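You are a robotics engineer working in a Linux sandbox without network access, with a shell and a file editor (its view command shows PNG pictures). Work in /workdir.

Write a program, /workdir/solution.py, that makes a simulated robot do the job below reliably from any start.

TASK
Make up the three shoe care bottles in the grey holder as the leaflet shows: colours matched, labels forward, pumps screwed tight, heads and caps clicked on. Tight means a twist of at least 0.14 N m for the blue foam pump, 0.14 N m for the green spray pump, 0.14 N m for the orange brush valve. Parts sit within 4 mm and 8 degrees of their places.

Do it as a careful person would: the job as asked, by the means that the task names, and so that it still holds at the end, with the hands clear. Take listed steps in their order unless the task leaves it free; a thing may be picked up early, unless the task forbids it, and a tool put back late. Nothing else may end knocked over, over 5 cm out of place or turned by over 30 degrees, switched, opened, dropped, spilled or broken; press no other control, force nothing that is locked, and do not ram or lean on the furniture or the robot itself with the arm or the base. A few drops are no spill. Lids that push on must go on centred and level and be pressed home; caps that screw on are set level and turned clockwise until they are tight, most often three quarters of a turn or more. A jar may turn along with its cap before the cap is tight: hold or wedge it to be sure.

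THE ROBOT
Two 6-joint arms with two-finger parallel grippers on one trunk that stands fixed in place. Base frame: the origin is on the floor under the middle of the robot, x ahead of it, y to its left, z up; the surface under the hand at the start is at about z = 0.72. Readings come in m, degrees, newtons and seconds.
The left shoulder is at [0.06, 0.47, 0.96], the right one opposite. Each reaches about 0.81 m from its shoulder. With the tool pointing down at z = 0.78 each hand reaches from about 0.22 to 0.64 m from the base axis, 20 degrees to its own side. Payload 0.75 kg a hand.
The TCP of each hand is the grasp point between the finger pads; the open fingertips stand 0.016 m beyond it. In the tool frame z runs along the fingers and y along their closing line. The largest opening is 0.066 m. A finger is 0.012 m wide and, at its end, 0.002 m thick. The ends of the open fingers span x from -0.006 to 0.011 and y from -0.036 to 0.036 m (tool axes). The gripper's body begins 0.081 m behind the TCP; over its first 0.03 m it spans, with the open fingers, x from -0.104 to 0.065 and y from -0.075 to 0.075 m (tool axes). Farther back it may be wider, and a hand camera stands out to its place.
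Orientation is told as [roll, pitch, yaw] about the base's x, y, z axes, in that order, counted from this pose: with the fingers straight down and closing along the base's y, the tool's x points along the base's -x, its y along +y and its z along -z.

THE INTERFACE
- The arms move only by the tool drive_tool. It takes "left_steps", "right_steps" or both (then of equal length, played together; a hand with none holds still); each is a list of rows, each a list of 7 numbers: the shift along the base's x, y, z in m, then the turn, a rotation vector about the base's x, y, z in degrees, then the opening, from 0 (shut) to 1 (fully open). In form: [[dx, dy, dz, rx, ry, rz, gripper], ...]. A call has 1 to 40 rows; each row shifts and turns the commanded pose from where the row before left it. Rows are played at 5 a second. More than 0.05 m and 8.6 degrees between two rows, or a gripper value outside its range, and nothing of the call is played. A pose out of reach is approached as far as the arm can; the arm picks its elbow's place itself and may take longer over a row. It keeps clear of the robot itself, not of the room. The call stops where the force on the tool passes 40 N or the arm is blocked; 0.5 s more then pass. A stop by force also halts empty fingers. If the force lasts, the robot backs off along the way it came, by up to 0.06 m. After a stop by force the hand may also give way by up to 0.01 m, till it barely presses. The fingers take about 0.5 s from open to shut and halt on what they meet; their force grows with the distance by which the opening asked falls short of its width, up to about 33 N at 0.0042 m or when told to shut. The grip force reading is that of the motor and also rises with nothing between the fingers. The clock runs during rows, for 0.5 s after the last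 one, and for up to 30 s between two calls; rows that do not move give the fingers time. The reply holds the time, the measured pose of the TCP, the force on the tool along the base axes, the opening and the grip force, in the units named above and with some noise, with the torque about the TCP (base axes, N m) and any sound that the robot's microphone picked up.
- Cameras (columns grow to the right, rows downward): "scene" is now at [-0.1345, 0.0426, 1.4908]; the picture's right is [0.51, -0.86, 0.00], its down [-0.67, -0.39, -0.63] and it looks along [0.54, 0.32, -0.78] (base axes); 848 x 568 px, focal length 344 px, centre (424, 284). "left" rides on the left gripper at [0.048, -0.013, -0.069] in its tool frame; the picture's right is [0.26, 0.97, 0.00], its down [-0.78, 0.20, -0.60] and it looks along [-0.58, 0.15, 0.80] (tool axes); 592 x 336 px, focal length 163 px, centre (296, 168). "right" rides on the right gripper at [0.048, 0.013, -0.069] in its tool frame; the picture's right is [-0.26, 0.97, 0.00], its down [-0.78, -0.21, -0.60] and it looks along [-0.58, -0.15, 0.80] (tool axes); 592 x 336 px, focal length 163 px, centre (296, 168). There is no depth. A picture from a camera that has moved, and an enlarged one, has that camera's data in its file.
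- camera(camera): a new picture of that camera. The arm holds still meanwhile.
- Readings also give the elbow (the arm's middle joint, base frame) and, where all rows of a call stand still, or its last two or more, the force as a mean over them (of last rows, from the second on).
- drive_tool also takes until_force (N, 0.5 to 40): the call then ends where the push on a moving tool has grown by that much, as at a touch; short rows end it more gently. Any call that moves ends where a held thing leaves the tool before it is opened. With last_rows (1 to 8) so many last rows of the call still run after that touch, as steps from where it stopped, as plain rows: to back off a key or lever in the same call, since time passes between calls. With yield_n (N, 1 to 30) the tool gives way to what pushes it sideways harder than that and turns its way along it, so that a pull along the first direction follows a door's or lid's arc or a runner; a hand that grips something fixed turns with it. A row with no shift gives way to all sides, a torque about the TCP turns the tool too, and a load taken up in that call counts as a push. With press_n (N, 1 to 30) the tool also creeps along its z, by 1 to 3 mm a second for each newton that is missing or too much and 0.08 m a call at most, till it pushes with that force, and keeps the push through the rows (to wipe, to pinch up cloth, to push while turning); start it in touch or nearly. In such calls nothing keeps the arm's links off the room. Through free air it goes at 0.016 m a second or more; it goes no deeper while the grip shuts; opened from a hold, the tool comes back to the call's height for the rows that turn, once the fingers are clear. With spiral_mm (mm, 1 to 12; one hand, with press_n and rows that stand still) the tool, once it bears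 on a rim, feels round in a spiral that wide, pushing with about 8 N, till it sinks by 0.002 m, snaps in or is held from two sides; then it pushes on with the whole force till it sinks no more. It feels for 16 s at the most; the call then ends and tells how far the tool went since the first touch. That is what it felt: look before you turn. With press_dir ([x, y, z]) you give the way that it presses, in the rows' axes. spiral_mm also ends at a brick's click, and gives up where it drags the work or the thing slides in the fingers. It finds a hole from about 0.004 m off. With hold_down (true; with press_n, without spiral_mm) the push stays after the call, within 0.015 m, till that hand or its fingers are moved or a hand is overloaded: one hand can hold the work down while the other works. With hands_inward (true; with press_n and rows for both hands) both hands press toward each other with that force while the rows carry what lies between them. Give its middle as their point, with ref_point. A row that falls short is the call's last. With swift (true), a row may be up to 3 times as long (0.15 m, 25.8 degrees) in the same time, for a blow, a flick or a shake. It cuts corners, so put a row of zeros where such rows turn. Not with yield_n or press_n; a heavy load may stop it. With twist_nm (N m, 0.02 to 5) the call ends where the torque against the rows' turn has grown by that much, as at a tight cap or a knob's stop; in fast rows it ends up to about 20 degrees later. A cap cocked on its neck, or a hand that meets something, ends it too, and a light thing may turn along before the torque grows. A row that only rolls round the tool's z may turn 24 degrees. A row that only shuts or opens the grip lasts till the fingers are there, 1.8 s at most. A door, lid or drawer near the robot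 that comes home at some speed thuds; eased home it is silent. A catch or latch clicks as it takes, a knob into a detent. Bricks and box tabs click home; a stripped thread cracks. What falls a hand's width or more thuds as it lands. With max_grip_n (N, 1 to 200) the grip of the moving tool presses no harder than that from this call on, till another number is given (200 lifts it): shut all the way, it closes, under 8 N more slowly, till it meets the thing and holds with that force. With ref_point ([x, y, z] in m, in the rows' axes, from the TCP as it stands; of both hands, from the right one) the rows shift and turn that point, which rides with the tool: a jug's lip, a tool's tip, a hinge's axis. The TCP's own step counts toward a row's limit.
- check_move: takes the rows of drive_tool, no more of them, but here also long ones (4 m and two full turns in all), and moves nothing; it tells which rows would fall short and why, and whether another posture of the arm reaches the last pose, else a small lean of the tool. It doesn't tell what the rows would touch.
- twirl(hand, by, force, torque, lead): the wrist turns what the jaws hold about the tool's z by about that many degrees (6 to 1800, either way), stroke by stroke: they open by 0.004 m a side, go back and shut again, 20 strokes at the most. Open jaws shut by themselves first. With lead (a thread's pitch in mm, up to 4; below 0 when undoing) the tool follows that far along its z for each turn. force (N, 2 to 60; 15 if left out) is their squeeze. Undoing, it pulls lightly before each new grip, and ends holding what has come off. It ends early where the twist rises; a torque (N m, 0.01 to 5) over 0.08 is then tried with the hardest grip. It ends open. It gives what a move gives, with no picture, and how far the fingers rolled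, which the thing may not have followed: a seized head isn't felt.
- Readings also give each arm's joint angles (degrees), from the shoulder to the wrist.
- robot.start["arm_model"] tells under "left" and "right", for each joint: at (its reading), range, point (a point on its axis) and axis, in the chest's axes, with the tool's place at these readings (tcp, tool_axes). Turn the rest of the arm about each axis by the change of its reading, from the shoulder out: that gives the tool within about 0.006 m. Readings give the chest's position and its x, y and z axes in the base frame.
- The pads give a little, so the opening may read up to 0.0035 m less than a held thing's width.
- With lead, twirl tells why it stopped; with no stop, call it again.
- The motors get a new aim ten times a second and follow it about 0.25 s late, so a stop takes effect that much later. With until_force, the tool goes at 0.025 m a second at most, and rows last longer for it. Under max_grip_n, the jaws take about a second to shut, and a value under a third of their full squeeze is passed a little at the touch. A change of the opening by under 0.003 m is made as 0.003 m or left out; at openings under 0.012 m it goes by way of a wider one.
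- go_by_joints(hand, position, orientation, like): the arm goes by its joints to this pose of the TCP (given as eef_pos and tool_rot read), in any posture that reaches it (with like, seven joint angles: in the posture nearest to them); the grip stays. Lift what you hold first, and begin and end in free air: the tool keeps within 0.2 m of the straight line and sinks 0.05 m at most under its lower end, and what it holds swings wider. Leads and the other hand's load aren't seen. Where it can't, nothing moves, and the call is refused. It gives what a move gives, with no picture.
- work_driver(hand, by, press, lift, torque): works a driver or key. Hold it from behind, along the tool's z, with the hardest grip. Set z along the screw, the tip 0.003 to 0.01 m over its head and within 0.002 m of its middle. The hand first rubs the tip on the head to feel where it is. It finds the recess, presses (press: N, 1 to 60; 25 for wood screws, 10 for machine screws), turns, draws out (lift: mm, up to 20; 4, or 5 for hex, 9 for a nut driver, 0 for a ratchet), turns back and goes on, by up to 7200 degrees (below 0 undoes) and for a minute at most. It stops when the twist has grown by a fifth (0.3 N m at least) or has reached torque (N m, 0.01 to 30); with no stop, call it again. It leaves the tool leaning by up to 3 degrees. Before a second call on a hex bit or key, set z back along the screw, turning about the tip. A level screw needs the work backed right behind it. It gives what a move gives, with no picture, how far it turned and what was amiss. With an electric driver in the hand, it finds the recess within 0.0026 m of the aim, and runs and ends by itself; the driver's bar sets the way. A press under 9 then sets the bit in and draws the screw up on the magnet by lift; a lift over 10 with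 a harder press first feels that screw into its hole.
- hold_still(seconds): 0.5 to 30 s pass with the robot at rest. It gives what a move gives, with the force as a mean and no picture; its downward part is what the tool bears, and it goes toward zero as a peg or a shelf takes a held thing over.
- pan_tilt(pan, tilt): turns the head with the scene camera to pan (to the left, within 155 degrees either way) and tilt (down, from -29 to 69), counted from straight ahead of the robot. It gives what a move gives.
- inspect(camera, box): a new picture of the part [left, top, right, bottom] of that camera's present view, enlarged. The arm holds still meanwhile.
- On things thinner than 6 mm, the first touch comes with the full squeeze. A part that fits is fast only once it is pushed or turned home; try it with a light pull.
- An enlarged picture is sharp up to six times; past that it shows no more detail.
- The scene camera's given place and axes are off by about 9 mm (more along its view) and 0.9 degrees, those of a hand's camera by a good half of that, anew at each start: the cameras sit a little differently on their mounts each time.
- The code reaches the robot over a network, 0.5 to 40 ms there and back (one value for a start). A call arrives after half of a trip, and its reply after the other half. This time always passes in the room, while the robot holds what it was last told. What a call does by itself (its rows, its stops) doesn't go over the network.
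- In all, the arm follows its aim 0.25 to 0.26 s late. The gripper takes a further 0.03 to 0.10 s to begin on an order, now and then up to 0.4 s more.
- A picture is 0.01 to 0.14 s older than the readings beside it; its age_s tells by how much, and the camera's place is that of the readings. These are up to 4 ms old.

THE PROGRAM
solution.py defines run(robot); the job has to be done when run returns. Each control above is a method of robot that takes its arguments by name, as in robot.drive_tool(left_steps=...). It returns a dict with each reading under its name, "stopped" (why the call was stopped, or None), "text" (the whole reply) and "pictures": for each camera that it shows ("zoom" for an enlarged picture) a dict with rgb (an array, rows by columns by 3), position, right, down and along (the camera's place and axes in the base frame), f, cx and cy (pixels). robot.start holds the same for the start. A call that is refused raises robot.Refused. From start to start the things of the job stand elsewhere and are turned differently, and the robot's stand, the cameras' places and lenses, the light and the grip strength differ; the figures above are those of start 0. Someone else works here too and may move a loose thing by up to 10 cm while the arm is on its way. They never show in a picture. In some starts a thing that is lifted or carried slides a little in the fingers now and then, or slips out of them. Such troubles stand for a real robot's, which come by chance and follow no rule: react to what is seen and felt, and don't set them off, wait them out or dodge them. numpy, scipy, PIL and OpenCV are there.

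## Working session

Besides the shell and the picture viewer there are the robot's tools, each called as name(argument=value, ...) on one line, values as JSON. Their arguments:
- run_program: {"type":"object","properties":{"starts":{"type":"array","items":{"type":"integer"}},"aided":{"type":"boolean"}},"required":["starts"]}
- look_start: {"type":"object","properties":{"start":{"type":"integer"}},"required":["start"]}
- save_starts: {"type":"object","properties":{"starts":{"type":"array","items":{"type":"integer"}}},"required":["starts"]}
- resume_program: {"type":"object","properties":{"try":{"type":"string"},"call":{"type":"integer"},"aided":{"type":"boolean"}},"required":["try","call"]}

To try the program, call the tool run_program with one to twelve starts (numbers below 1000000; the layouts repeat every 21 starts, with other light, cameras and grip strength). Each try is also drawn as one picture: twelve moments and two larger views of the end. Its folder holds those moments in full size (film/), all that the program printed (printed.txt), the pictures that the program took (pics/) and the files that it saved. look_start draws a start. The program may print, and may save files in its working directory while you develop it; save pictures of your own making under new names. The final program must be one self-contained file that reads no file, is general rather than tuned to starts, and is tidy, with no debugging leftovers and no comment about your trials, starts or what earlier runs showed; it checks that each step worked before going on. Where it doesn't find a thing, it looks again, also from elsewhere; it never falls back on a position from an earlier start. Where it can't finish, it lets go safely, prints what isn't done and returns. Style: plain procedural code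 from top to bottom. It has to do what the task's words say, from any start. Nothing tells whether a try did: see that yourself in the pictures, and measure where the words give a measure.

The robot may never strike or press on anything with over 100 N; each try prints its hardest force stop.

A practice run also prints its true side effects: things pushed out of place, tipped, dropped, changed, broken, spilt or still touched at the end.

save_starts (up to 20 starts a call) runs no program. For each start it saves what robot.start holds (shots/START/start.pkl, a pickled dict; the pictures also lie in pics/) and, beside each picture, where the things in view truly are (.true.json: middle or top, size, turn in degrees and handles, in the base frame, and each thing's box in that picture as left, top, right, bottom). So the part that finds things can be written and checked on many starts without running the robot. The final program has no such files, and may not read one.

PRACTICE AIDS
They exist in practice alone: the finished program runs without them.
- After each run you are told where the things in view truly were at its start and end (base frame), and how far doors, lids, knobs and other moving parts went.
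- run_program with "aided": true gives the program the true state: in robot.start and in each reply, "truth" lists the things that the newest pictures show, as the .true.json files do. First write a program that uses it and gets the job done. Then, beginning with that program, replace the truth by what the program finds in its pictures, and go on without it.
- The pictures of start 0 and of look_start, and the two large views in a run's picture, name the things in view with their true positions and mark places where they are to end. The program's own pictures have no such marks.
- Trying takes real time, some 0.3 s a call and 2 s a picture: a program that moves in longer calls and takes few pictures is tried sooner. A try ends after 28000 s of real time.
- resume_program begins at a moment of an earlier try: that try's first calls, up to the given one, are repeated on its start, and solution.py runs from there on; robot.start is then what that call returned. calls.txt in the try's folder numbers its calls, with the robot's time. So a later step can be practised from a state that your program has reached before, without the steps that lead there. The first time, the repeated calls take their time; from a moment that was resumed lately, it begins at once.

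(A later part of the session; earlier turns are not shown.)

View /workdir/v/a.png

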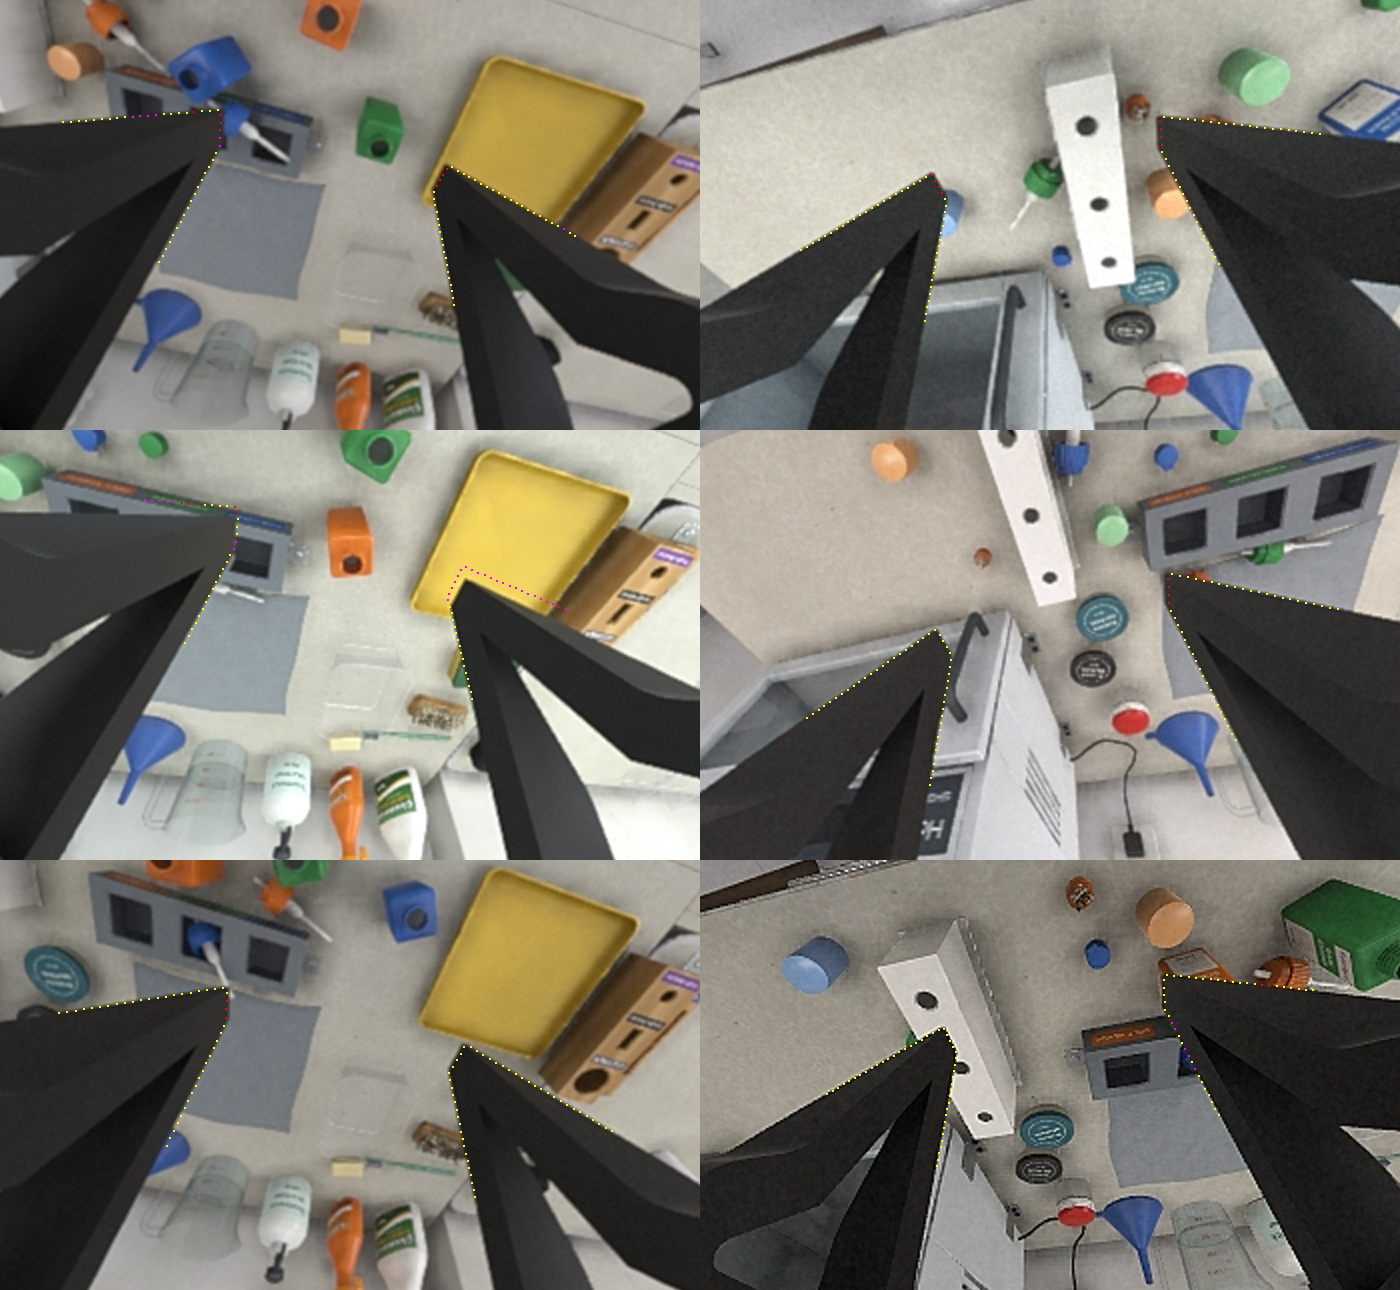

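```bash
cd /workdir && ls -la . src runs
```

```text
.:
total 4628228
drwxr-xr-x  9 agent agent       4096 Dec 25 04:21 .
drwxr-xr-x 22 root  root        4096 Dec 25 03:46 ..
drwxr-xr-x  2 agent agent       4096 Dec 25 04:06 __pycache__
-rw-r--r--  1 agent agent 1579739919 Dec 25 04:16 cal.pkl
-rw-r--r--  1 agent agent       1748 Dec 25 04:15 cal1.py
-rw-r--r--  1 agent agent       1342 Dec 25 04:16 cal2.py
-rw-r--r--  1 agent agent 1579739959 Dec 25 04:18 cal3.pkl
-rw-r--r--  1 agent agent       1003 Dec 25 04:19 cal3.py
-rw-r--r--  1 agent agent 1579715622 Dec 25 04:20 cal4.pkl
-rw-r--r--  1 agent agent       2045 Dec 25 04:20 cal5.py
-rw-r--r--  1 agent agent       1223 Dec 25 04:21 cal6.py
-rw-r--r--  1 agent agent       1612 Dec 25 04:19 dev.py
-rw-r--r--  1 agent agent       4245 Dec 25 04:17 dimfit.py
-rw-r--r--  1 agent agent        603 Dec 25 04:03 mont.py
-rw-r--r--  1 agent agent        875 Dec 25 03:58 ortho.py
drwxr-xr-x  2 agent agent       4096 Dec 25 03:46 pics
drwxr-xr-x  9 agent agent       4096 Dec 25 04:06 runs
drwxr-xr-x 22 agent agent       4096 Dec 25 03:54 shots
-rw-r--r--  1 agent agent       1755 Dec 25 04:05 solution.py
drwxr-xr-x  2 agent agent       4096 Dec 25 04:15 src
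drwxr-xr-x  3 agent agent       4096 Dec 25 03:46 start0
-rw-r--r--  1 agent agent        546 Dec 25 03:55 summ.py
drwxr-xr-x  2 agent agent       4096 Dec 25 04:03 v
-rw-r--r--  1 agent agent       3057 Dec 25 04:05 xlib.py

runs:
total 36
drwxr-xr-x 9 agent agent 4096 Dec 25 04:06 .
drwxr-xr-x 9 agent agent 4096 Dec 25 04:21 ..
drwxr-xr-x 3 agent agent 4096 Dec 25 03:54 002_start1
drwxr-xr-x 4 agent agent 4096 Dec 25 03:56 003_start1
drwxr-xr-x 4 agent agent 4096 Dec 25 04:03 004_start1
drwxr-xr-x 4 agent agent 4096 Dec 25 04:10 005_start1
drwxr-xr-x 4 agent agent 4096 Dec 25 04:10 005_start22
drwxr-xr-x 4 agent agent 4096 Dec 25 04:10 005_start3
drwxr-xr-x 4 agent agent 4096 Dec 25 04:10 005_start9

src:
total 36
drwxr-xr-x 2 agent agent  4096 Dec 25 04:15 .
drwxr-xr-x 9 agent agent  4096 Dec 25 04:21 ..
-rw-r--r-- 1 agent agent  2768 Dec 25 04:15 a_base.py
-rw-r--r-- 1 agent agent  5550 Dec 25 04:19 b_shapes.py
-rw-r--r-- 1 agent agent 12767 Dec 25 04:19 c_vision.py
```

```bash
cd /workdir && cat src/a_base.py src/b_shapes.py src/c_vision.py
```

```text
"""Makes up the three shoe care bottles in the grey holder, in the leaflet's order."""
import itertools
from types import SimpleNamespace as Record

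import cv2
import numpy as np
from scipy.spatial import ConvexHull

MM = 0.001
DEG = np.pi / 180
UP = np.array([0.0, 0.0, 1.0])
TABLE_Z = 0.72
COLOURS = ("blue", "green", "orange")


# ---------------------------------------------------------------- poses

def unit(v):
    return v / np.maximum(np.linalg.norm(v, axis=-1, keepdims=True), 1e-12)


def turn(vector):
    """Rotation matrix of a rotation vector."""
    return cv2.Rodrigues(np.asarray(vector, float))[0]


def turn_vector(matrix):
    return cv2.Rodrigues(np.ascontiguousarray(matrix, float))[0].ravel()


def about(axis, angles):
    """Rotation matrices about the x (0), y (1) or z (2) axis."""
    angles = np.asarray(angles, float)
    i, j = (axis + 1) % 3, (axis + 2) % 3
    matrix = np.zeros(angles.shape + (3, 3))
    matrix[..., axis, axis] = 1
    matrix[..., i, i] = matrix[..., j, j] = np.cos(angles)
    matrix[..., j, i] = np.sin(angles)
    matrix[..., i, j] = -np.sin(angles)
    return matrix


def frame(position=(0, 0, 0), axes=np.eye(3)):
    """A pose, or a stack of poses, as 4 x 4 matrices."""
    position, axes = np.asarray(position, float), np.asarray(axes, float)
    pose = np.zeros(np.broadcast_shapes(position.shape[:-1], axes.shape[:-2]) + (4, 4))
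    pose[..., :3, :3], pose[..., :3, 3], pose[..., 3, 3] = axes, position, 1
    return pose


def inverse(pose):
    axes = np.swapaxes(pose[..., :3, :3], -1, -2)
    return frame(-(axes @ pose[..., :3, 3:])[..., 0], axes)


def carry(pose, points):
    """Points given in a pose's own axes, in the axes in which the pose is given."""
    points = np.asarray(points, float)
    if points.ndim == 1:
        return pose[..., :3, :3] @ points + pose[..., :3, 3]
    return points @ np.swapaxes(pose[..., :3, :3], -1, -2) + pose[..., None, :3, 3]


def motion(twist, pivot):
    """The motion that turns about the pivot by twist[3:] and shifts it by twist[:3]."""
    axes = turn(twist[3:])
    return frame(pivot + twist[:3] - axes @ pivot, axes)


def twist_between(start, end):
    return np.r_[end[:3, 3] - start[:3, 3], turn_vector(end[:3, :3] @ start[:3, :3].T)]


def shifted(pose, shift):
    return frame(pose[..., :3, 3] + shift, pose[..., :3, :3])


def angle_between(a, b):
    return np.arccos(np.clip(np.sum(unit(a) * unit(b), axis=-1), -1, 1))


def swing(a, b):
    """The least rotation that takes direction a to direction b."""
    return turn(unit(np.cross(a, b) + [1e-9, 0, 0]) * angle_between(a, b))


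def heading(direction):
    return np.arctan2(direction[..., 1], direction[..., 0])


def wrap(angle):
    return (angle + np.pi) % (2 * np.pi) - np.pi


# ---------------------------------------------------------------- shapes
# A shape is a few convex solids and flat marks. Its tone tells how each shows in a picture.
# Sizes are in mm; z runs up a part's axis, and labels face -x.

D = dict(  #DBG
    bw=21.0, bround=4.0, bb=0.5, bt=1.5, nb=1.0, bh=88.5, btop=102.0, nr=12.0, nin=9.5, lw=17.0, l0=12.0, l1=76.0,  #DBG
    cr=17.4, ch=18.5, sr=14.4, sh=26.5, stem=41.5, stemr=3.0, bodyr=6.5, body=13.0, cone=20.0, tube=62.5,  #DBG
    hr=10.5, hh=18.0, brush=12.5, capr=17.2, caph=40.0, capb=1.5, hb=1.2,  #DBG
    HL=115.0, HW=36.0, HB=36.0, HH=40.0, pitch=75.0, pk=21.5, pz=37.7, LW=31.5, L0=10.3, L1=31.6,  #DBG
    RL=100.0, RW=22.0, RH=75.0, hole=7.5, hpitch=68.0, holez=74.0,  #DBG
    fx0=-3.0, fx1=8.0, fz=16.0, ft=2.0, fs0=0.3, fs1=0.3, fst=0.3, fin=0.0,  #DBG
)  #DBG


def ring(z, radius, count=40):
    angles = np.arange(count) * 2 * np.pi / count
    return np.c_[radius * np.cos(angles), radius * np.sin(angles), np.full(count, z)]


def solid(points, tone=None, coarse=None):
    points = np.asarray(points, float) * MM
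    hull = ConvexHull(points if coarse is None else np.asarray(coarse, float) * MM)
    middle = (points.max(0) + points.min(0)) / 2
    return Record(points=points, tone=tone, planes=np.unique(hull.equations.round(6), axis=0),
                  middle=middle, radius=np.linalg.norm(points - middle, axis=1).max())


def drum(z0, z1, radius, tone=None, bevel=0.4, radius0=None):
    """A cylinder or cone round the z axis, with its upper rim bevelled."""
    radius0 = radius0 or radius
    rings = [ring(z0, radius0), ring(z1 - bevel, radius), ring(z1, radius - bevel)]
    return solid(np.vstack(rings), tone, np.vstack([ring(z0, radius0, 16), ring(z1, radius, 16)]))


def block(low, high, tone=None):
    corners = np.array(list(itertools.product(*zip(low, high))), float)
    edges = [corners + (corners[::-1] - corners) * (np.arange(3) == axis) * part
             for axis in range(3) for part in (0, 0.2, 0.4)]
    return solid(np.vstack(edges), tone, corners)


def rounded_square(z, half, rounding, count=24):
    points = ring(z, rounding, count) @ about(2, np.pi / count)
    return points + np.sign(points) * (half - rounding, half - rounding, 0)


def mark(points, normal, tone):
    return Record(points=np.asarray(points, float) * MM, normal=np.array(normal, float), tone=tone)


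def panel(x, y0, y1, z0, z1, tone):
    return mark([(x, y0, z0), (x, y1, z0), (x, y1, z1), (x, y0, z1)], (-1, 0, 0), tone)


def shape_of(kind, colour=None):
    marks = []
    if kind == "bottle":
        rings = [rounded_square(z, half, D['bround']) for z, half in ((0, D['bw']-D['bb']), (D['bb'], D['bw']), (D['bh']-D['bt'], D['bw']), (D['bh'], D['bw']-D['bt']))]
        coarse = [rounded_square(z, 21, 4, 8) for z in (0, D['bh'])]
        solids = [solid(np.vstack(rings), colour, np.vstack(coarse)), drum(D['bh'], D['btop'], D['nr'], colour, D['nb'])]
        marks = [mark(ring(D['btop'], D['nin']), UP, "dark")]
    elif kind == "pump":
        solids = [drum(0, D['ch'], D['cr'], colour, 0.8), drum(D['ch'], D['sh'], D['sr'], colour, 0.8), drum(D['sh'], D['stem'], D['stemr'], "white"),
                  drum(-D['body'], 0, D['bodyr'], "white"), drum(-D['cone'], -D['body'], D['bodyr'], "white", 0.1, 3.0), drum(-D['tube'], -D['cone'], 2.2, "white")]
    elif kind == "head" and colour == "orange":
        solids = [drum(0, D['brush'], D['hr'], colour, D['hb']), drum(D['brush'], 22, 9)]
    elif kind == "head":
        solids = [drum(0, D['hh'], D['hr'], colour, D['hb'])]
    elif kind == "cap":
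        solids = [drum(0, D['caph'], D['capr'], colour, D['capb'])]
    elif kind == "holder":
        solids = [block((-D['HW'], -D['HL'], 0), (D['HB'], D['HL'], D['HH']), "dark"), block((-12, -135, 0), (12, 135, 7))]
        for name, y in zip(COLOURS, (D['pitch'], 0, -D['pitch'])):
            marks.append(panel(-D['HW'], y - D['LW'], y + D['LW'], D['L0'], D['L1'], name))
            marks.append(mark([(a * D['pk'], y + b * D['pk'], D['pz']) for a, b in ((1, 1), (1, -1), (-1, -1), (-1, 1))], UP, "dark"))
    else:
        solids = [block((-D['RL'], -D['RW'], 0), (D['RL'], D['RW'], D['RH'])), block((-D['RL'], -30, 0), (D['RL'], 30, 3))]
        marks = [mark(ring(D['holez'], D['hole']) + (x, 0, 0), UP, "dark") for x in (-D['hpitch'], 0, D['hpitch'])]
        marks.append(mark([(a * D['RL'], b * D['RW'], D['RH']) for a, b in ((1, 1), (1, -1), (-1, -1), (-1, 1))], UP, "light"))
    return solids, marks


def thing(kind, colour=None, pose=None, solids=None):
    solids, marks = shape_of(kind, colour) if solids is None else (solids, [])
    return Record(kind=kind, colour=colour, name=f"{colour} {kind}" if colour else kind,
                  solids=solids, marks=marks, pose=pose, fitted=False)


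def finger_shape(width, margin=0.0):
    """Both fingers in the tool's axes: the tapered ends, which can be fitted, and the rest."""
    solids = []
    for side in (-1, 1):
        def section(z, low, high, thick):
            return [(x, side * (width / MM / 2 + y), z)
                    for x in (low - margin, high + margin) for y in (D['fin'] - margin, thick + margin)]
        end = section(D['fz'] + margin, D['fx0'], D['fx1'], D['ft'])
        waist = section(D['fz'] - 36, D['fx0'] - 36 * D['fs0'], D['fx1'] + 36 * D['fs1'], D['ft'] + 36 * D['fst'])
        knuckle = section(-44, -25, 31, 21) + section(-61, -27, 33, 21)
        solids += [solid(end + waist, None if margin else "dark"), solid(waist + knuckle)]
    return solids


# ---------------------------------------------------------------- pictures and fitting

TONES = COLOURS + ("dark", "light", "white")
LEAST_STEP = np.array([0.07, 0.07, 0.07, 0.10, 0.08, 0.08])


def tone_maps(rgb):
    """For each tone, how strongly each pixel shows it, with the colour cast taken out."""
    image = cv2.GaussianBlur(rgb.astype(np.float32) / 255, (0, 0), 0.7)
    sample = image[::4, ::4].reshape(-1, 3)
    top, low = sample.max(1), sample.min(1)
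    greys = sample[(top > 0.25) & (top < 0.97) & (top - low < 0.25 * top)]
    if len(greys) > 200:
        cast = np.median(greys / greys.mean(1, keepdims=True), axis=0) / (1.025, 1.01, 0.965)
        image = image / cast.astype(np.float32)
    red, green, blue = cv2.split(image)
    top = cv2.GaussianBlur(np.maximum(np.maximum(red, green), blue), (0, 0), 5) + 0.06
    least = np.minimum(np.minimum(red, green), blue)
    light = (red + green + blue) / 3 / top
    maps = [np.minimum(blue - green, 0.67 * (blue - red)) / top,
            np.minimum(green - red, green - blue) / top,
            np.minimum(red - green, 2 * (green - blue) + 0.3 * (red - green)) / top]
    return [np.maximum(m, 0) for m in maps] + [-light, light, least / top]


def make_view(picture, pose=None):
    """A picture with its camera's pose: x to the right, y down, z along the view."""
    if pose is None:
        u, _, vt = np.linalg.svd(np.c_[picture["right"], picture["down"], picture["along"]])
        pose = frame(picture["position"], u @ vt)
    rgb = np.asarray(picture["rgb"])
    return Record(pose=pose, f=picture["f"], centre=np.array([picture["cx"], picture["cy"]]) - 0.5,
                  size=np.array(rgb.shape[1::-1]), maps=tone_maps(rgb), rgb=rgb, screens=[])


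def project(view, points):
    local = carry(inverse(view.pose), points)
    depth = local[..., 2]
    return view.centre + view.f * local[..., :2] / np.maximum(depth, 1e-3)[..., None], depth


def rays(view, pixels):
    """Directions through the pixels, one unit long along the view."""
    flat = (np.asarray(pixels, float) - view.centre) / view.f
    return np.concatenate([flat, np.ones(flat.shape[:-1] + (1,))], -1) @ view.pose[:3, :3].T


def on_level(view, pixels, z):
    ray = rays(view, pixels)
    return view.pose[:3, 3] + ray * ((z - view.pose[2, 3]) / np.minimum(ray[..., 2], -1e-6))[..., None]


def in_picture(view, pixels, border=2):
    return np.all((pixels >= border) & (pixels < view.size - border), axis=-1)


def read_map(image, pixels):
    flat = pixels.reshape(-1, 2).astype(np.float32)
    padded = np.zeros((-(-len(flat) // 1024) * 1024 or 1024, 2), np.float32)
    padded[:len(flat)] = flat
    values = cv2.remap(image, padded.reshape(-1, 1024, 2), None, cv2.INTER_LINEAR, borderMode=cv2.BORDER_REPLICATE)
    return values.ravel()[:len(flat)].reshape(pixels.shape[:-1])


def ray_depths(origin, directions, body, piece):
    """Where each ray enters a solid; infinity if it misses."""
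    into = inverse(body.pose)
    start, local = carry(into, origin), directions @ into[:3, :3].T
    depths = np.full(len(local), np.inf)
    offset = piece.middle - start
    near = np.flatnonzero(np.sum(np.cross(unit(local), offset) ** 2, axis=1) < piece.radius ** 2)
    if len(near):
        rate = local[near] @ piece.planes[:, :3].T
        cross = -(piece.planes[:, :3] @ start + piece.planes[:, 3]) / np.where(rate == 0, 1e-12, rate)
        enter = np.where(rate < 0, cross, -np.inf).max(1)
        leave = np.where(rate >= 0, cross, np.inf).min(1)
        hit = (enter < leave) & (leave > 0)
        depths[near[hit]] = enter[hit]
    return depths


def outline(view, points, count):
    """Samples round the outline of a convex set of points: places, pixels, outward normals."""
    pixels, depth = project(view, points)
    keep = depth > 0.012
    points, pixels, depth = points[keep], pixels[keep], depth[keep]
    if len(points) < 3 or np.any(pixels.max(0) < 0) or np.any(pixels.min(0) > view.size):
        return None
    a = cv2.convexHull(pixels.astype(np.float32), returnPoints=False).ravel()
    b = np.roll(a, -1)
    sides = pixels[b] - pixels[a]
    lengths = np.linalg.norm(sides, axis=1) + 1e-9
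    ends = np.cumsum(lengths)
    step = np.clip(ends[-1] / count, 2.0, 12.0)
    along = np.arange(step / 2, ends[-1], step)
    k = np.searchsorted(ends, along)
    part = 1 - (ends[k] - along) / lengths[k]
    a, b = a[k], b[k]
    share = part * depth[a] / (part * depth[a] + (1 - part) * depth[b])
    places = points[a] + share[:, None] * (points[b] - points[a])
    normals = sides[k][:, ::-1] * (1, -1) / lengths[k, None]
    spots = pixels[a] + part[:, None] * sides[k]
    keep = in_picture(view, spots, 4)
    return (places[keep], spots[keep], normals[keep]) if keep.any() else None


def visible_edges(view, bodies, others):
    """The bodies' edges that should show in the view, given everything that can hide them."""
    eye = view.pose[:3, 3]
    found, pieces = [], []
    for index, body in enumerate(bodies):
        facing = [m for m in body.marks
                  if unit(carry(inverse(body.pose), eye) - m.points.mean(0)) @ m.normal > 0.2]
        for piece in [s for s in body.solids if s.tone] + facing:
            samples = outline(view, carry(body.pose, piece.points), 70)
            if samples is not None:
                tags = (index, TONES.index(piece.tone), len(pieces), hasattr(piece, "normal"))
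                found.append(np.c_[samples[0], samples[1], samples[2], np.tile(tags, (len(samples[0]), 1))])
                pieces.append(piece)
    table = np.vstack(found) if found else np.zeros((0, 11))
    owner, tone, source, flat = table[:, 7:].T.astype(int)
    pixels, normals = table[:, 3:5], table[:, 5:7]
    depth = np.tile(project(view, table[:, :3])[1], 2)
    probes = rays(view, np.vstack([pixels + 2.5 * normals, pixels - 1.5 * normals]))
    hidden = np.zeros(len(probes), bool)
    behind, behind_tone = np.full(len(probes), np.inf), np.full(len(probes), -1)
    numbers = {id(piece): k for k, piece in enumerate(pieces)}
    for body in bodies + [b for b in others + view.screens if all(b is not c for c in bodies)]:
        own_mark = np.tile((flat == 1) & np.array([b is body for b in bodies])[owner], 2)
        for piece in body.solids:
            hits = ray_depths(eye, probes, body, piece)
            hits[(np.tile(source, 2) == numbers.get(id(piece), -1)) | own_mark] = np.inf
            hidden |= hits < depth - 0.3 * MM
            nearer = hits < behind
            behind[nearer], behind_tone[nearer] = hits[nearer], TONES.index(piece.tone) if piece.tone else -1
    count = len(table)
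    keep = ~hidden[:count] & ~hidden[count:] & (behind_tone[:count] != tone)
    visible_edges.pieces = [pieces[k] for k in source[keep]]  #DBG
    return Record(places=table[keep, :3], normals=normals[keep], owner=owner[keep], tone=tone[keep])


def edge_steps(view, tone, inner, outer):
    """How well the pairs of pixels look like the two sides of an edge of each tone, from 0 up."""
    steps = np.zeros(inner.shape[:-1], np.float32)
    for k in np.unique(tone):
        inside, outside = read_map(view.maps[k], inner[tone == k]), read_map(view.maps[k], outer[tone == k])
        step = (inside - outside) / LEAST_STEP[k]
        steps[tone == k] = step * (outside < 0.8 * inside) if k < len(COLOURS) else step
    return np.maximum(steps, 0)


def match_edges(view, pixels, normals, tone, reach):
    """For each expected edge, how far along its normal the picture shows it (nan: not at all)."""
    reach = np.maximum(reach, 2.5)[:, None]
    offsets = np.linspace(-1, 1, 33) * reach
    gap = np.maximum(1.25, reach / 10)
    line = pixels[:, None] + offsets[..., None] * normals[:, None]
    across, along = (gap * normals)[:, None], (normals[:, ::-1] * (1, -1))[:, None]
    steps = sum(edge_steps(view, tone, line - across + s * along, line + across + s * along) for s in (-0.7, 0.7)) / 2
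    before, here, after = steps[:, :-2], steps[:, 1:-1], steps[:, 2:]
    peaks = (here >= before) & (here > after) & (here > 0.5) & in_picture(view, line[:, 1:-1])
    merit = peaks * np.minimum(here, 3) ** 0.7 * np.exp(-(offsets[:, 1:-1] / reach) ** 2)
    rows, best = np.arange(len(pixels)), merit.argmax(1)
    a, b, c = before[rows, best], here[rows, best], after[rows, best]
    found = offsets[rows, best + 1] + (a - c) / np.minimum(a - 2 * b + c, -1e-6) * reach[:, 0] / 32
    return np.where(merit[rows, best] > 0, found, np.nan)


def mover(members, pivot, shift_mm, turn_deg, axes=np.eye(3)):
    """Views or bodies that may move as one, and how far along and about each axis they are likely to."""
    both = np.kron(np.eye(2), axes)
    sigma = np.r_[np.broadcast_to(shift_mm, 3) * MM, np.broadcast_to(turn_deg, 3) * DEG] + 1e-6
    return Record(members=members, pivot=np.array(pivot, float), twist=np.zeros(6), spread=both * sigma ** 2 @ both.T)


def edge_residuals(view, bodies, others, reach_mm):
    edges = visible_edges(view, bodies, others)
    edges.pixels, edges.depth = project(view, edges.places)
    edges.scale = view.f * MM / np.maximum(edges.depth, 0.05)
    edges.miss = match_edges(view, edges.pixels, edges.normals, edges.tone, reach_mm * edges.scale)
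    return edges


def fit(views, bodies, others, movers, reaches=(6, 3, 1.5, 1.0)):
    """Moves the movers till the bodies' edges lie on those in the views.

    Returns, per body, how many edge samples should show and how many do, and the movers' covariance.
    """
    members = {id(m): m for mv in movers for m in mv.members}
    starts = {key: m.pose for key, m in members.items()}
    prior = np.zeros((6 * len(movers),) * 2)
    for k, mv in enumerate(movers):
        prior[6 * k:6 * k + 6, 6 * k:6 * k + 6] = np.linalg.inv(mv.spread)
    twist, normal = np.zeros(len(prior)), prior
    for reach in reaches:
        rows, misses, noise, gate = [], [], [], []
        for view in views:
            edges = edge_residuals(view, bodies, others, reach)
            seen = ~np.isnan(edges.miss)
            flat = np.sum(edges.normals * (edges.pixels - view.centre), axis=1) / view.f
            pull = np.c_[edges.normals, -flat] @ view.pose[:3, :3].T * (view.f / edges.depth)[:, None]
            jacobian = np.zeros((len(pull), len(prior)))
            for k, mv in enumerate(movers):
                moves = np.array([any(b is m for m in mv.members) for b in bodies], float)[edges.owner]
                moves -= any(view is m for m in mv.members)
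                lever = edges.places - mv.pivot - mv.twist[:3]
                jacobian[:, 6 * k:6 * k + 6] = np.c_[pull, np.cross(lever, pull)] * moves[:, None]
            rows.append(jacobian[seen])
            misses.append(edges.miss[seen])
            noise.append((np.hypot(1.0, 0.5 * edges.scale) * np.where(edges.tone < 3, 1, 1.6))[seen])
            gate.append(np.maximum(0.7, 0.3 * reach * edges.scale)[seen])
        rows, misses, noise, gate = map(np.concatenate, (rows, misses, noise, gate))
        step = np.zeros(len(prior))
        for widen in (3, 2, 1.4, 1, 1):
            weight = 1 / (1 + ((misses - rows @ step) / (gate * widen)) ** 2) ** 2 / np.maximum(noise, gate) ** 2
            normal = prior + rows.T * weight @ rows
            step = np.linalg.solve(normal, rows.T * weight @ misses - prior @ twist)
        twist += step
        for key, member in members.items():
            member.pose = starts[key]
        for k, mv in enumerate(movers):
            mv.twist = twist[6 * k:6 * k + 6]
            for member in mv.members:
                member.pose = motion(mv.twist, mv.pivot) @ member.pose
    expected, agreed = np.zeros(len(bodies)), np.zeros(len(bodies))
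    for view in views:
        edges = edge_residuals(view, bodies, others, 1.5)
        good = np.abs(np.nan_to_num(edges.miss, nan=99)) < np.maximum(1.2, 0.6 * edges.scale)
        expected += np.bincount(edges.owner, minlength=len(bodies))
        agreed += np.bincount(edges.owner[good], minlength=len(bodies))
    return Record(expected=expected, agreed=agreed, share=agreed / np.maximum(expected, 1), spread=np.linalg.inv(normal))


def best_motion(view, bodies, others, motions, blur):
    """Scores each of the motions by how well the moved bodies' edges lie on the picture's."""
    edges = visible_edges(view, bodies, others)
    if not len(edges.places):
        return np.zeros(len(motions))
    pick = slice(None, None, len(edges.places) // 400 + 1)
    pixels = project(view, carry(motions, edges.places[pick]))[0].swapaxes(0, 1)
    across = blur * edges.normals[pick, None]
    steps = edge_steps(view, edges.tone[pick], pixels - across, pixels + across)
    return np.mean(np.minimum(steps, np.where(edges.tone[pick] < 3, 3, 2)[:, None]) * in_picture(view, pixels), axis=0)
```

```bash
cd /workdir && cat xlib.py dev.py cal2.py cal6.py
```

```text
import numpy as np, pickle, time
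from scipy.spatial.transform import Rotation as Rot
R0=np.diag([-1.,1,-1])
def proj(p,P):
    d=np.array(P)-p['position']; z=d@p['along']
    return p['cx']+p['f']*(d@p['right'])/z, p['cy']+p['f']*(d@p['down'])/z
def pose(r,h):
    return np.array(r[h+'_eef_pos']), Rot.from_euler('xyz',r[h+'_tool_rot'],degrees=True).as_matrix()@R0
def tool(az,tilt,roll=0):
    return Rot.from_euler('z',az,degrees=True).as_matrix()@Rot.from_euler('y',-tilt,degrees=True).as_matrix()@R0@Rot.from_euler('z',roll,degrees=True).as_matrix()
class X:
    def __init__(s,robot):
        s.robot=robot; s.r=robot.start; s.cmd={h:pose(s.r,h) for h in ('left','right')}; s.g={h:min(1,s.r[h+'_width']/0.066) for h in s.cmd}; s.log=[]
    def go(s,h,p=None,R=None,g=None,step=0.03,ang=7,wait=0,**kw):
        p0,Rc=s.cmd[h]
        p=p0 if p is None else np.array(p,float); R=Rc if R is None else R
        if g is not None: s.g[h]=g
        w=np.degrees(Rot.from_matrix(R@Rc.T).as_rotvec())
        n=int(max(1,np.ceil(np.linalg.norm(p-p0)/step),np.ceil(np.linalg.norm(w)/ang)))
        rows=[[*map(float,(p-p0)/n),*map(float,w/n),float(s.g[h])]]*n+[[0]*6+[float(s.g[h])]]*wait
        for i in range(0,len(rows),40):
            s.r=s.robot.drive_tool(**{h+'_steps':rows[i:i+40]},**kw)
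        s.cmd[h]=(p,R)
        return s.r
    def err(s,h):
        p,R=pose(s.r,h); pc,Rc=s.cmd[h]
        return 'dp %s dr %s F %s T %s q %s st %s'%(np.round((p-pc)*1000,1),np.round(np.degrees(Rot.from_matrix(R@Rc.T).as_rotvec()),1),s.r[h+'_ft_force'],s.r[h+'_wrist_torque'],s.r[h+'_joint angles'],s.r['stopped'])
    def zoom(s,cam,P,size,pic):
        u,v=proj(pic,P); z=(np.array(P)-pic['position'])@pic['along']; H,W=pic['rgb'].shape[:2]
        w=size*pic['f']/z/2; hh=w*H/W
        u=min(max(u,w),W-w); v=min(max(v,hh),H-hh)
        return s.robot.inspect(camera=cam,box=[int(u-w),int(v-hh),int(u+w),int(v+hh)])['pictures']['zoom']
SH={'left':np.array([0.06,0.47,0.96]),'right':np.array([0.06,-0.47,0.96])}
SG={'left':-1,'right':1}
L1,L2,L3,BEND=np.hypot(.3,.06),0.3,0.2,np.arctan2(.06,.3)
TT=np.array([[0,0,1.],[0,1,0],[-1,0,0]])
def rx(a): c,s=np.cos(a),np.sin(a); return np.array([[1,0,0],[0,c,-s],[0,s,c]])
def ry(a): c,s=np.cos(a),np.sin(a); return np.array([[c,0,s],[0,1,0],[-s,0,c]])
def rz(a): c,s=np.cos(a),np.sin(a); return np.array([[c,-s,0],[s,c,0],[0,0,1]])
def fk(h,q):
    A=rz(q[0]); e=SH[h]+A@ry(q[1]+BEND)@[0,0,L1]; F=A@ry(q[1]+q[2]-np.pi/2); w=e+F[:,0]*L2
    R=F@rx(q[3])@ry(q[4])@rx(q[5])@TT
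    return w+R[:,2]*L3,R
def ik(h,p,R):
    w=p-R[:,2]*L3-SH[h]; d=np.linalg.norm(w)
    if d>L1+L2-1e-4: return None
    q0=np.arctan2(w[1],w[0]); b=np.arccos((d*d-L1*L1-L2*L2)/(2*L1*L2))
    a=np.arctan2(np.hypot(w[0],w[1]),w[2])-np.arctan2(L2*np.sin(b),L1+L2*np.cos(b))
    q1=a-BEND; q2=b+BEND
    M=(rz(q0)@ry(q1+q2-np.pi/2)).T@R@TT.T
    return np.array([q0,q1,q2,np.arctan2(M[1,0],-M[2,0]),np.arccos(M[0,0]),np.arctan2(M[0,1],M[0,2])])
def joints(r,h):
    q=np.radians(np.delete(r[h+'_joint angles'],2)); q[[0,3,5]]*=SG[h]; return q
import glob,pickle,sys,time,json
import numpy as np
np.set_printoptions(precision=4,suppress=True,linewidth=170)
exec(''.join(open(f).read() for f in sorted(glob.glob('/workdir/src/*.py'))))
def truth_things(truth):
    out={}
    for t in truth:
        n=t['name']; c=[k for k in COLOURS if k in n]
        if not c: continue
        kind='bottle' if 'bottle' in n else 'cap' if 'cap' in n else 'head' if ('head' in n or 'button' in n) else 'pump' if ('pump' in n or 'valve' in n) else None
        if kind is None or 'size' not in t: continue
        if kind=='bottle' and t['size'][2]>0.11: continue
        b=thing(kind,c[0]); b.truth=t
        b.pose=frame(np.array(t['centre'])-UP*t['size'][2]/2,about(2,(t['yaw']+90)*DEG))
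        out[b.name]=b
    return out
def overlay(view,bodies,others=[],k=1,reach=1.5):
    im=cv2.resize(view.rgb,None,fx=k,fy=k,interpolation=cv2.INTER_CUBIC)[...,::-1].copy()
    e=edge_residuals(view,bodies,others,reach)
    for p,m,s in zip(e.pixels,e.miss,e.scale):
        col=(255,0,255) if np.isnan(m) else (0,255,255) if abs(m)<max(1.2,.6*s) else (0,0,255)
        x,y=np.round((p+.5)*k-.5).astype(int); im[max(y,0):y+1+(k>1),max(x,0):x+1+(k>1)]=col
    return im
def grid(ims,cols,path='/workdir/v/a.png'):
    h=max(i.shape[0] for i in ims); w=max(i.shape[1] for i in ims); o=[]
    for i in ims:
        c=np.zeros((h,w,3),'uint8'); c[:i.shape[0],:i.shape[1]]=i; o.append(c)
    while len(o)%cols: o.append(np.zeros_like(o[0]))
    cv2.imwrite(path,np.vstack([np.hstack(o[i:i+cols]) for i in range(0,len(o),cols)]))
def tw(t): return np.r_[t[:3]/MM,t[3:]/DEG].round(2)
from cal1 import *
import xlib
def mount(h):
    s=1 if h=='left' else -1
    al=unit(np.array([-0.577,0.1525*s,0.802])); ri=unit(np.array([0.256*s,0.967,0])); ri=unit(ri-al*(ri@al))
    return frame((0.048,-0.013*s,-0.069),np.c_[ri,np.cross(al,ri),al])
def hand_views(S):
    out=[]
    for h,r,pic in S.log[7:]:
        v=make_view(pic); v.read=v.pose; v.h=h; v.r=r
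        fing=thing('fingers',pose=v.pose@inverse(mount(h)),solids=finger_shape(0.066,4)); v.screens=[fing]
        bodies=S.parts+[S.H,S.K]; eye=v.pose[:3,3]
        M=np.array([motion(np.r_[0,0,0,v.pose[:3,:3]@np.array([a,b,c])*DEG],eye) for a in np.arange(-9,9.1,1) for b in np.arange(-9,9.1,1) for c in (-6,-3,0,3,6)])
        m=M[best_motion(v,bodies,[],M,3).argmax()]
        v.pose=inverse(m)@v.pose; fing.pose=inverse(m)@fing.pose
        v.res=fit([v],bodies,[],[mover([v,fing],eye,15,4)],(14,10,6,4,3,1.5,1))
        out.append(v)
    return out
if __name__=='__main__':
    A={}
    for s in (1,3,9,22):
        S=load_scene(s); S.hv=hand_views(S); A[s]=S
        print([round(v.res.agreed.sum()/v.res.expected.sum(),2) for v in S.hv])
    for v in S.hv[:12]+S.hv[28:40]: print(v.h,tw(twist_between(v.read,v.pose)),tw(np.sqrt(np.diag(v.res.spread))))
    grid([overlay(v,S.parts+[S.H,S.K]) for v in S.hv[:6]+S.hv[28:31]],3)
    pickle.dump(A,open('cal.pkl','wb'))
from dimfit import *
from cal2 import mount
D.update(fx0=-3.5,fx1=6.5,fs0=0.33,fs1=0.33)
def fit_fingers(pic,h,width):
    v=make_view(pic,mount(h)); F=thing('fingers',pose=frame(),solids=finger_shape(width)); F.width=width
    for span,step,blur in ((14,2,3),(4,1,2)):
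        g=np.arange(-span,span+.1,step)*MM
        M=frame(np.array(list(itertools.product(g,g,g))))
        m=M[best_motion(v,[F],[],M,blur).argmax()]; v.pose=inverse(m)@v.pose
    mv=mover([v],v.pose[:3,3],5,.4)
    r=fit([v],[F],[],[mv],(3,2,1.5,1))
    return v,F,r
if __name__=='__main__':
    G=[];ims=[]
    for s in range(20):
        d=pickle.load(open(f'shots/{s}/start.pkl','rb'))
        for h in ('left','right'):
            v,F,r=fit_fingers(d['pictures'][h],h,0.066); v.h=h
            mv=mover([v],mount(h)[:3,3],5,.4); mv.twist=twist_between(mount(h),v.pose)
            G.append(([(v,[F],[])],[mv]))
    dimfit(G,'fx0 fx1 ft fs0 fs1 fst'.split(),(3,3,2,2,1.5,1.5,1))
    T=np.array([tw(g[1][0].twist) for g in G]); print(T[::2].mean(0),T[1::2].mean(0),T.std(0))
    print([round(float(fit([g[0][0][0]],g[0][0][1],[],g[1],(1,)).share[0]),2) for g in G])
    grid([overlay(g[0][0][0],g[0][0][1],k=2)[130:560,250:950] for g in G[:6]],2)
```

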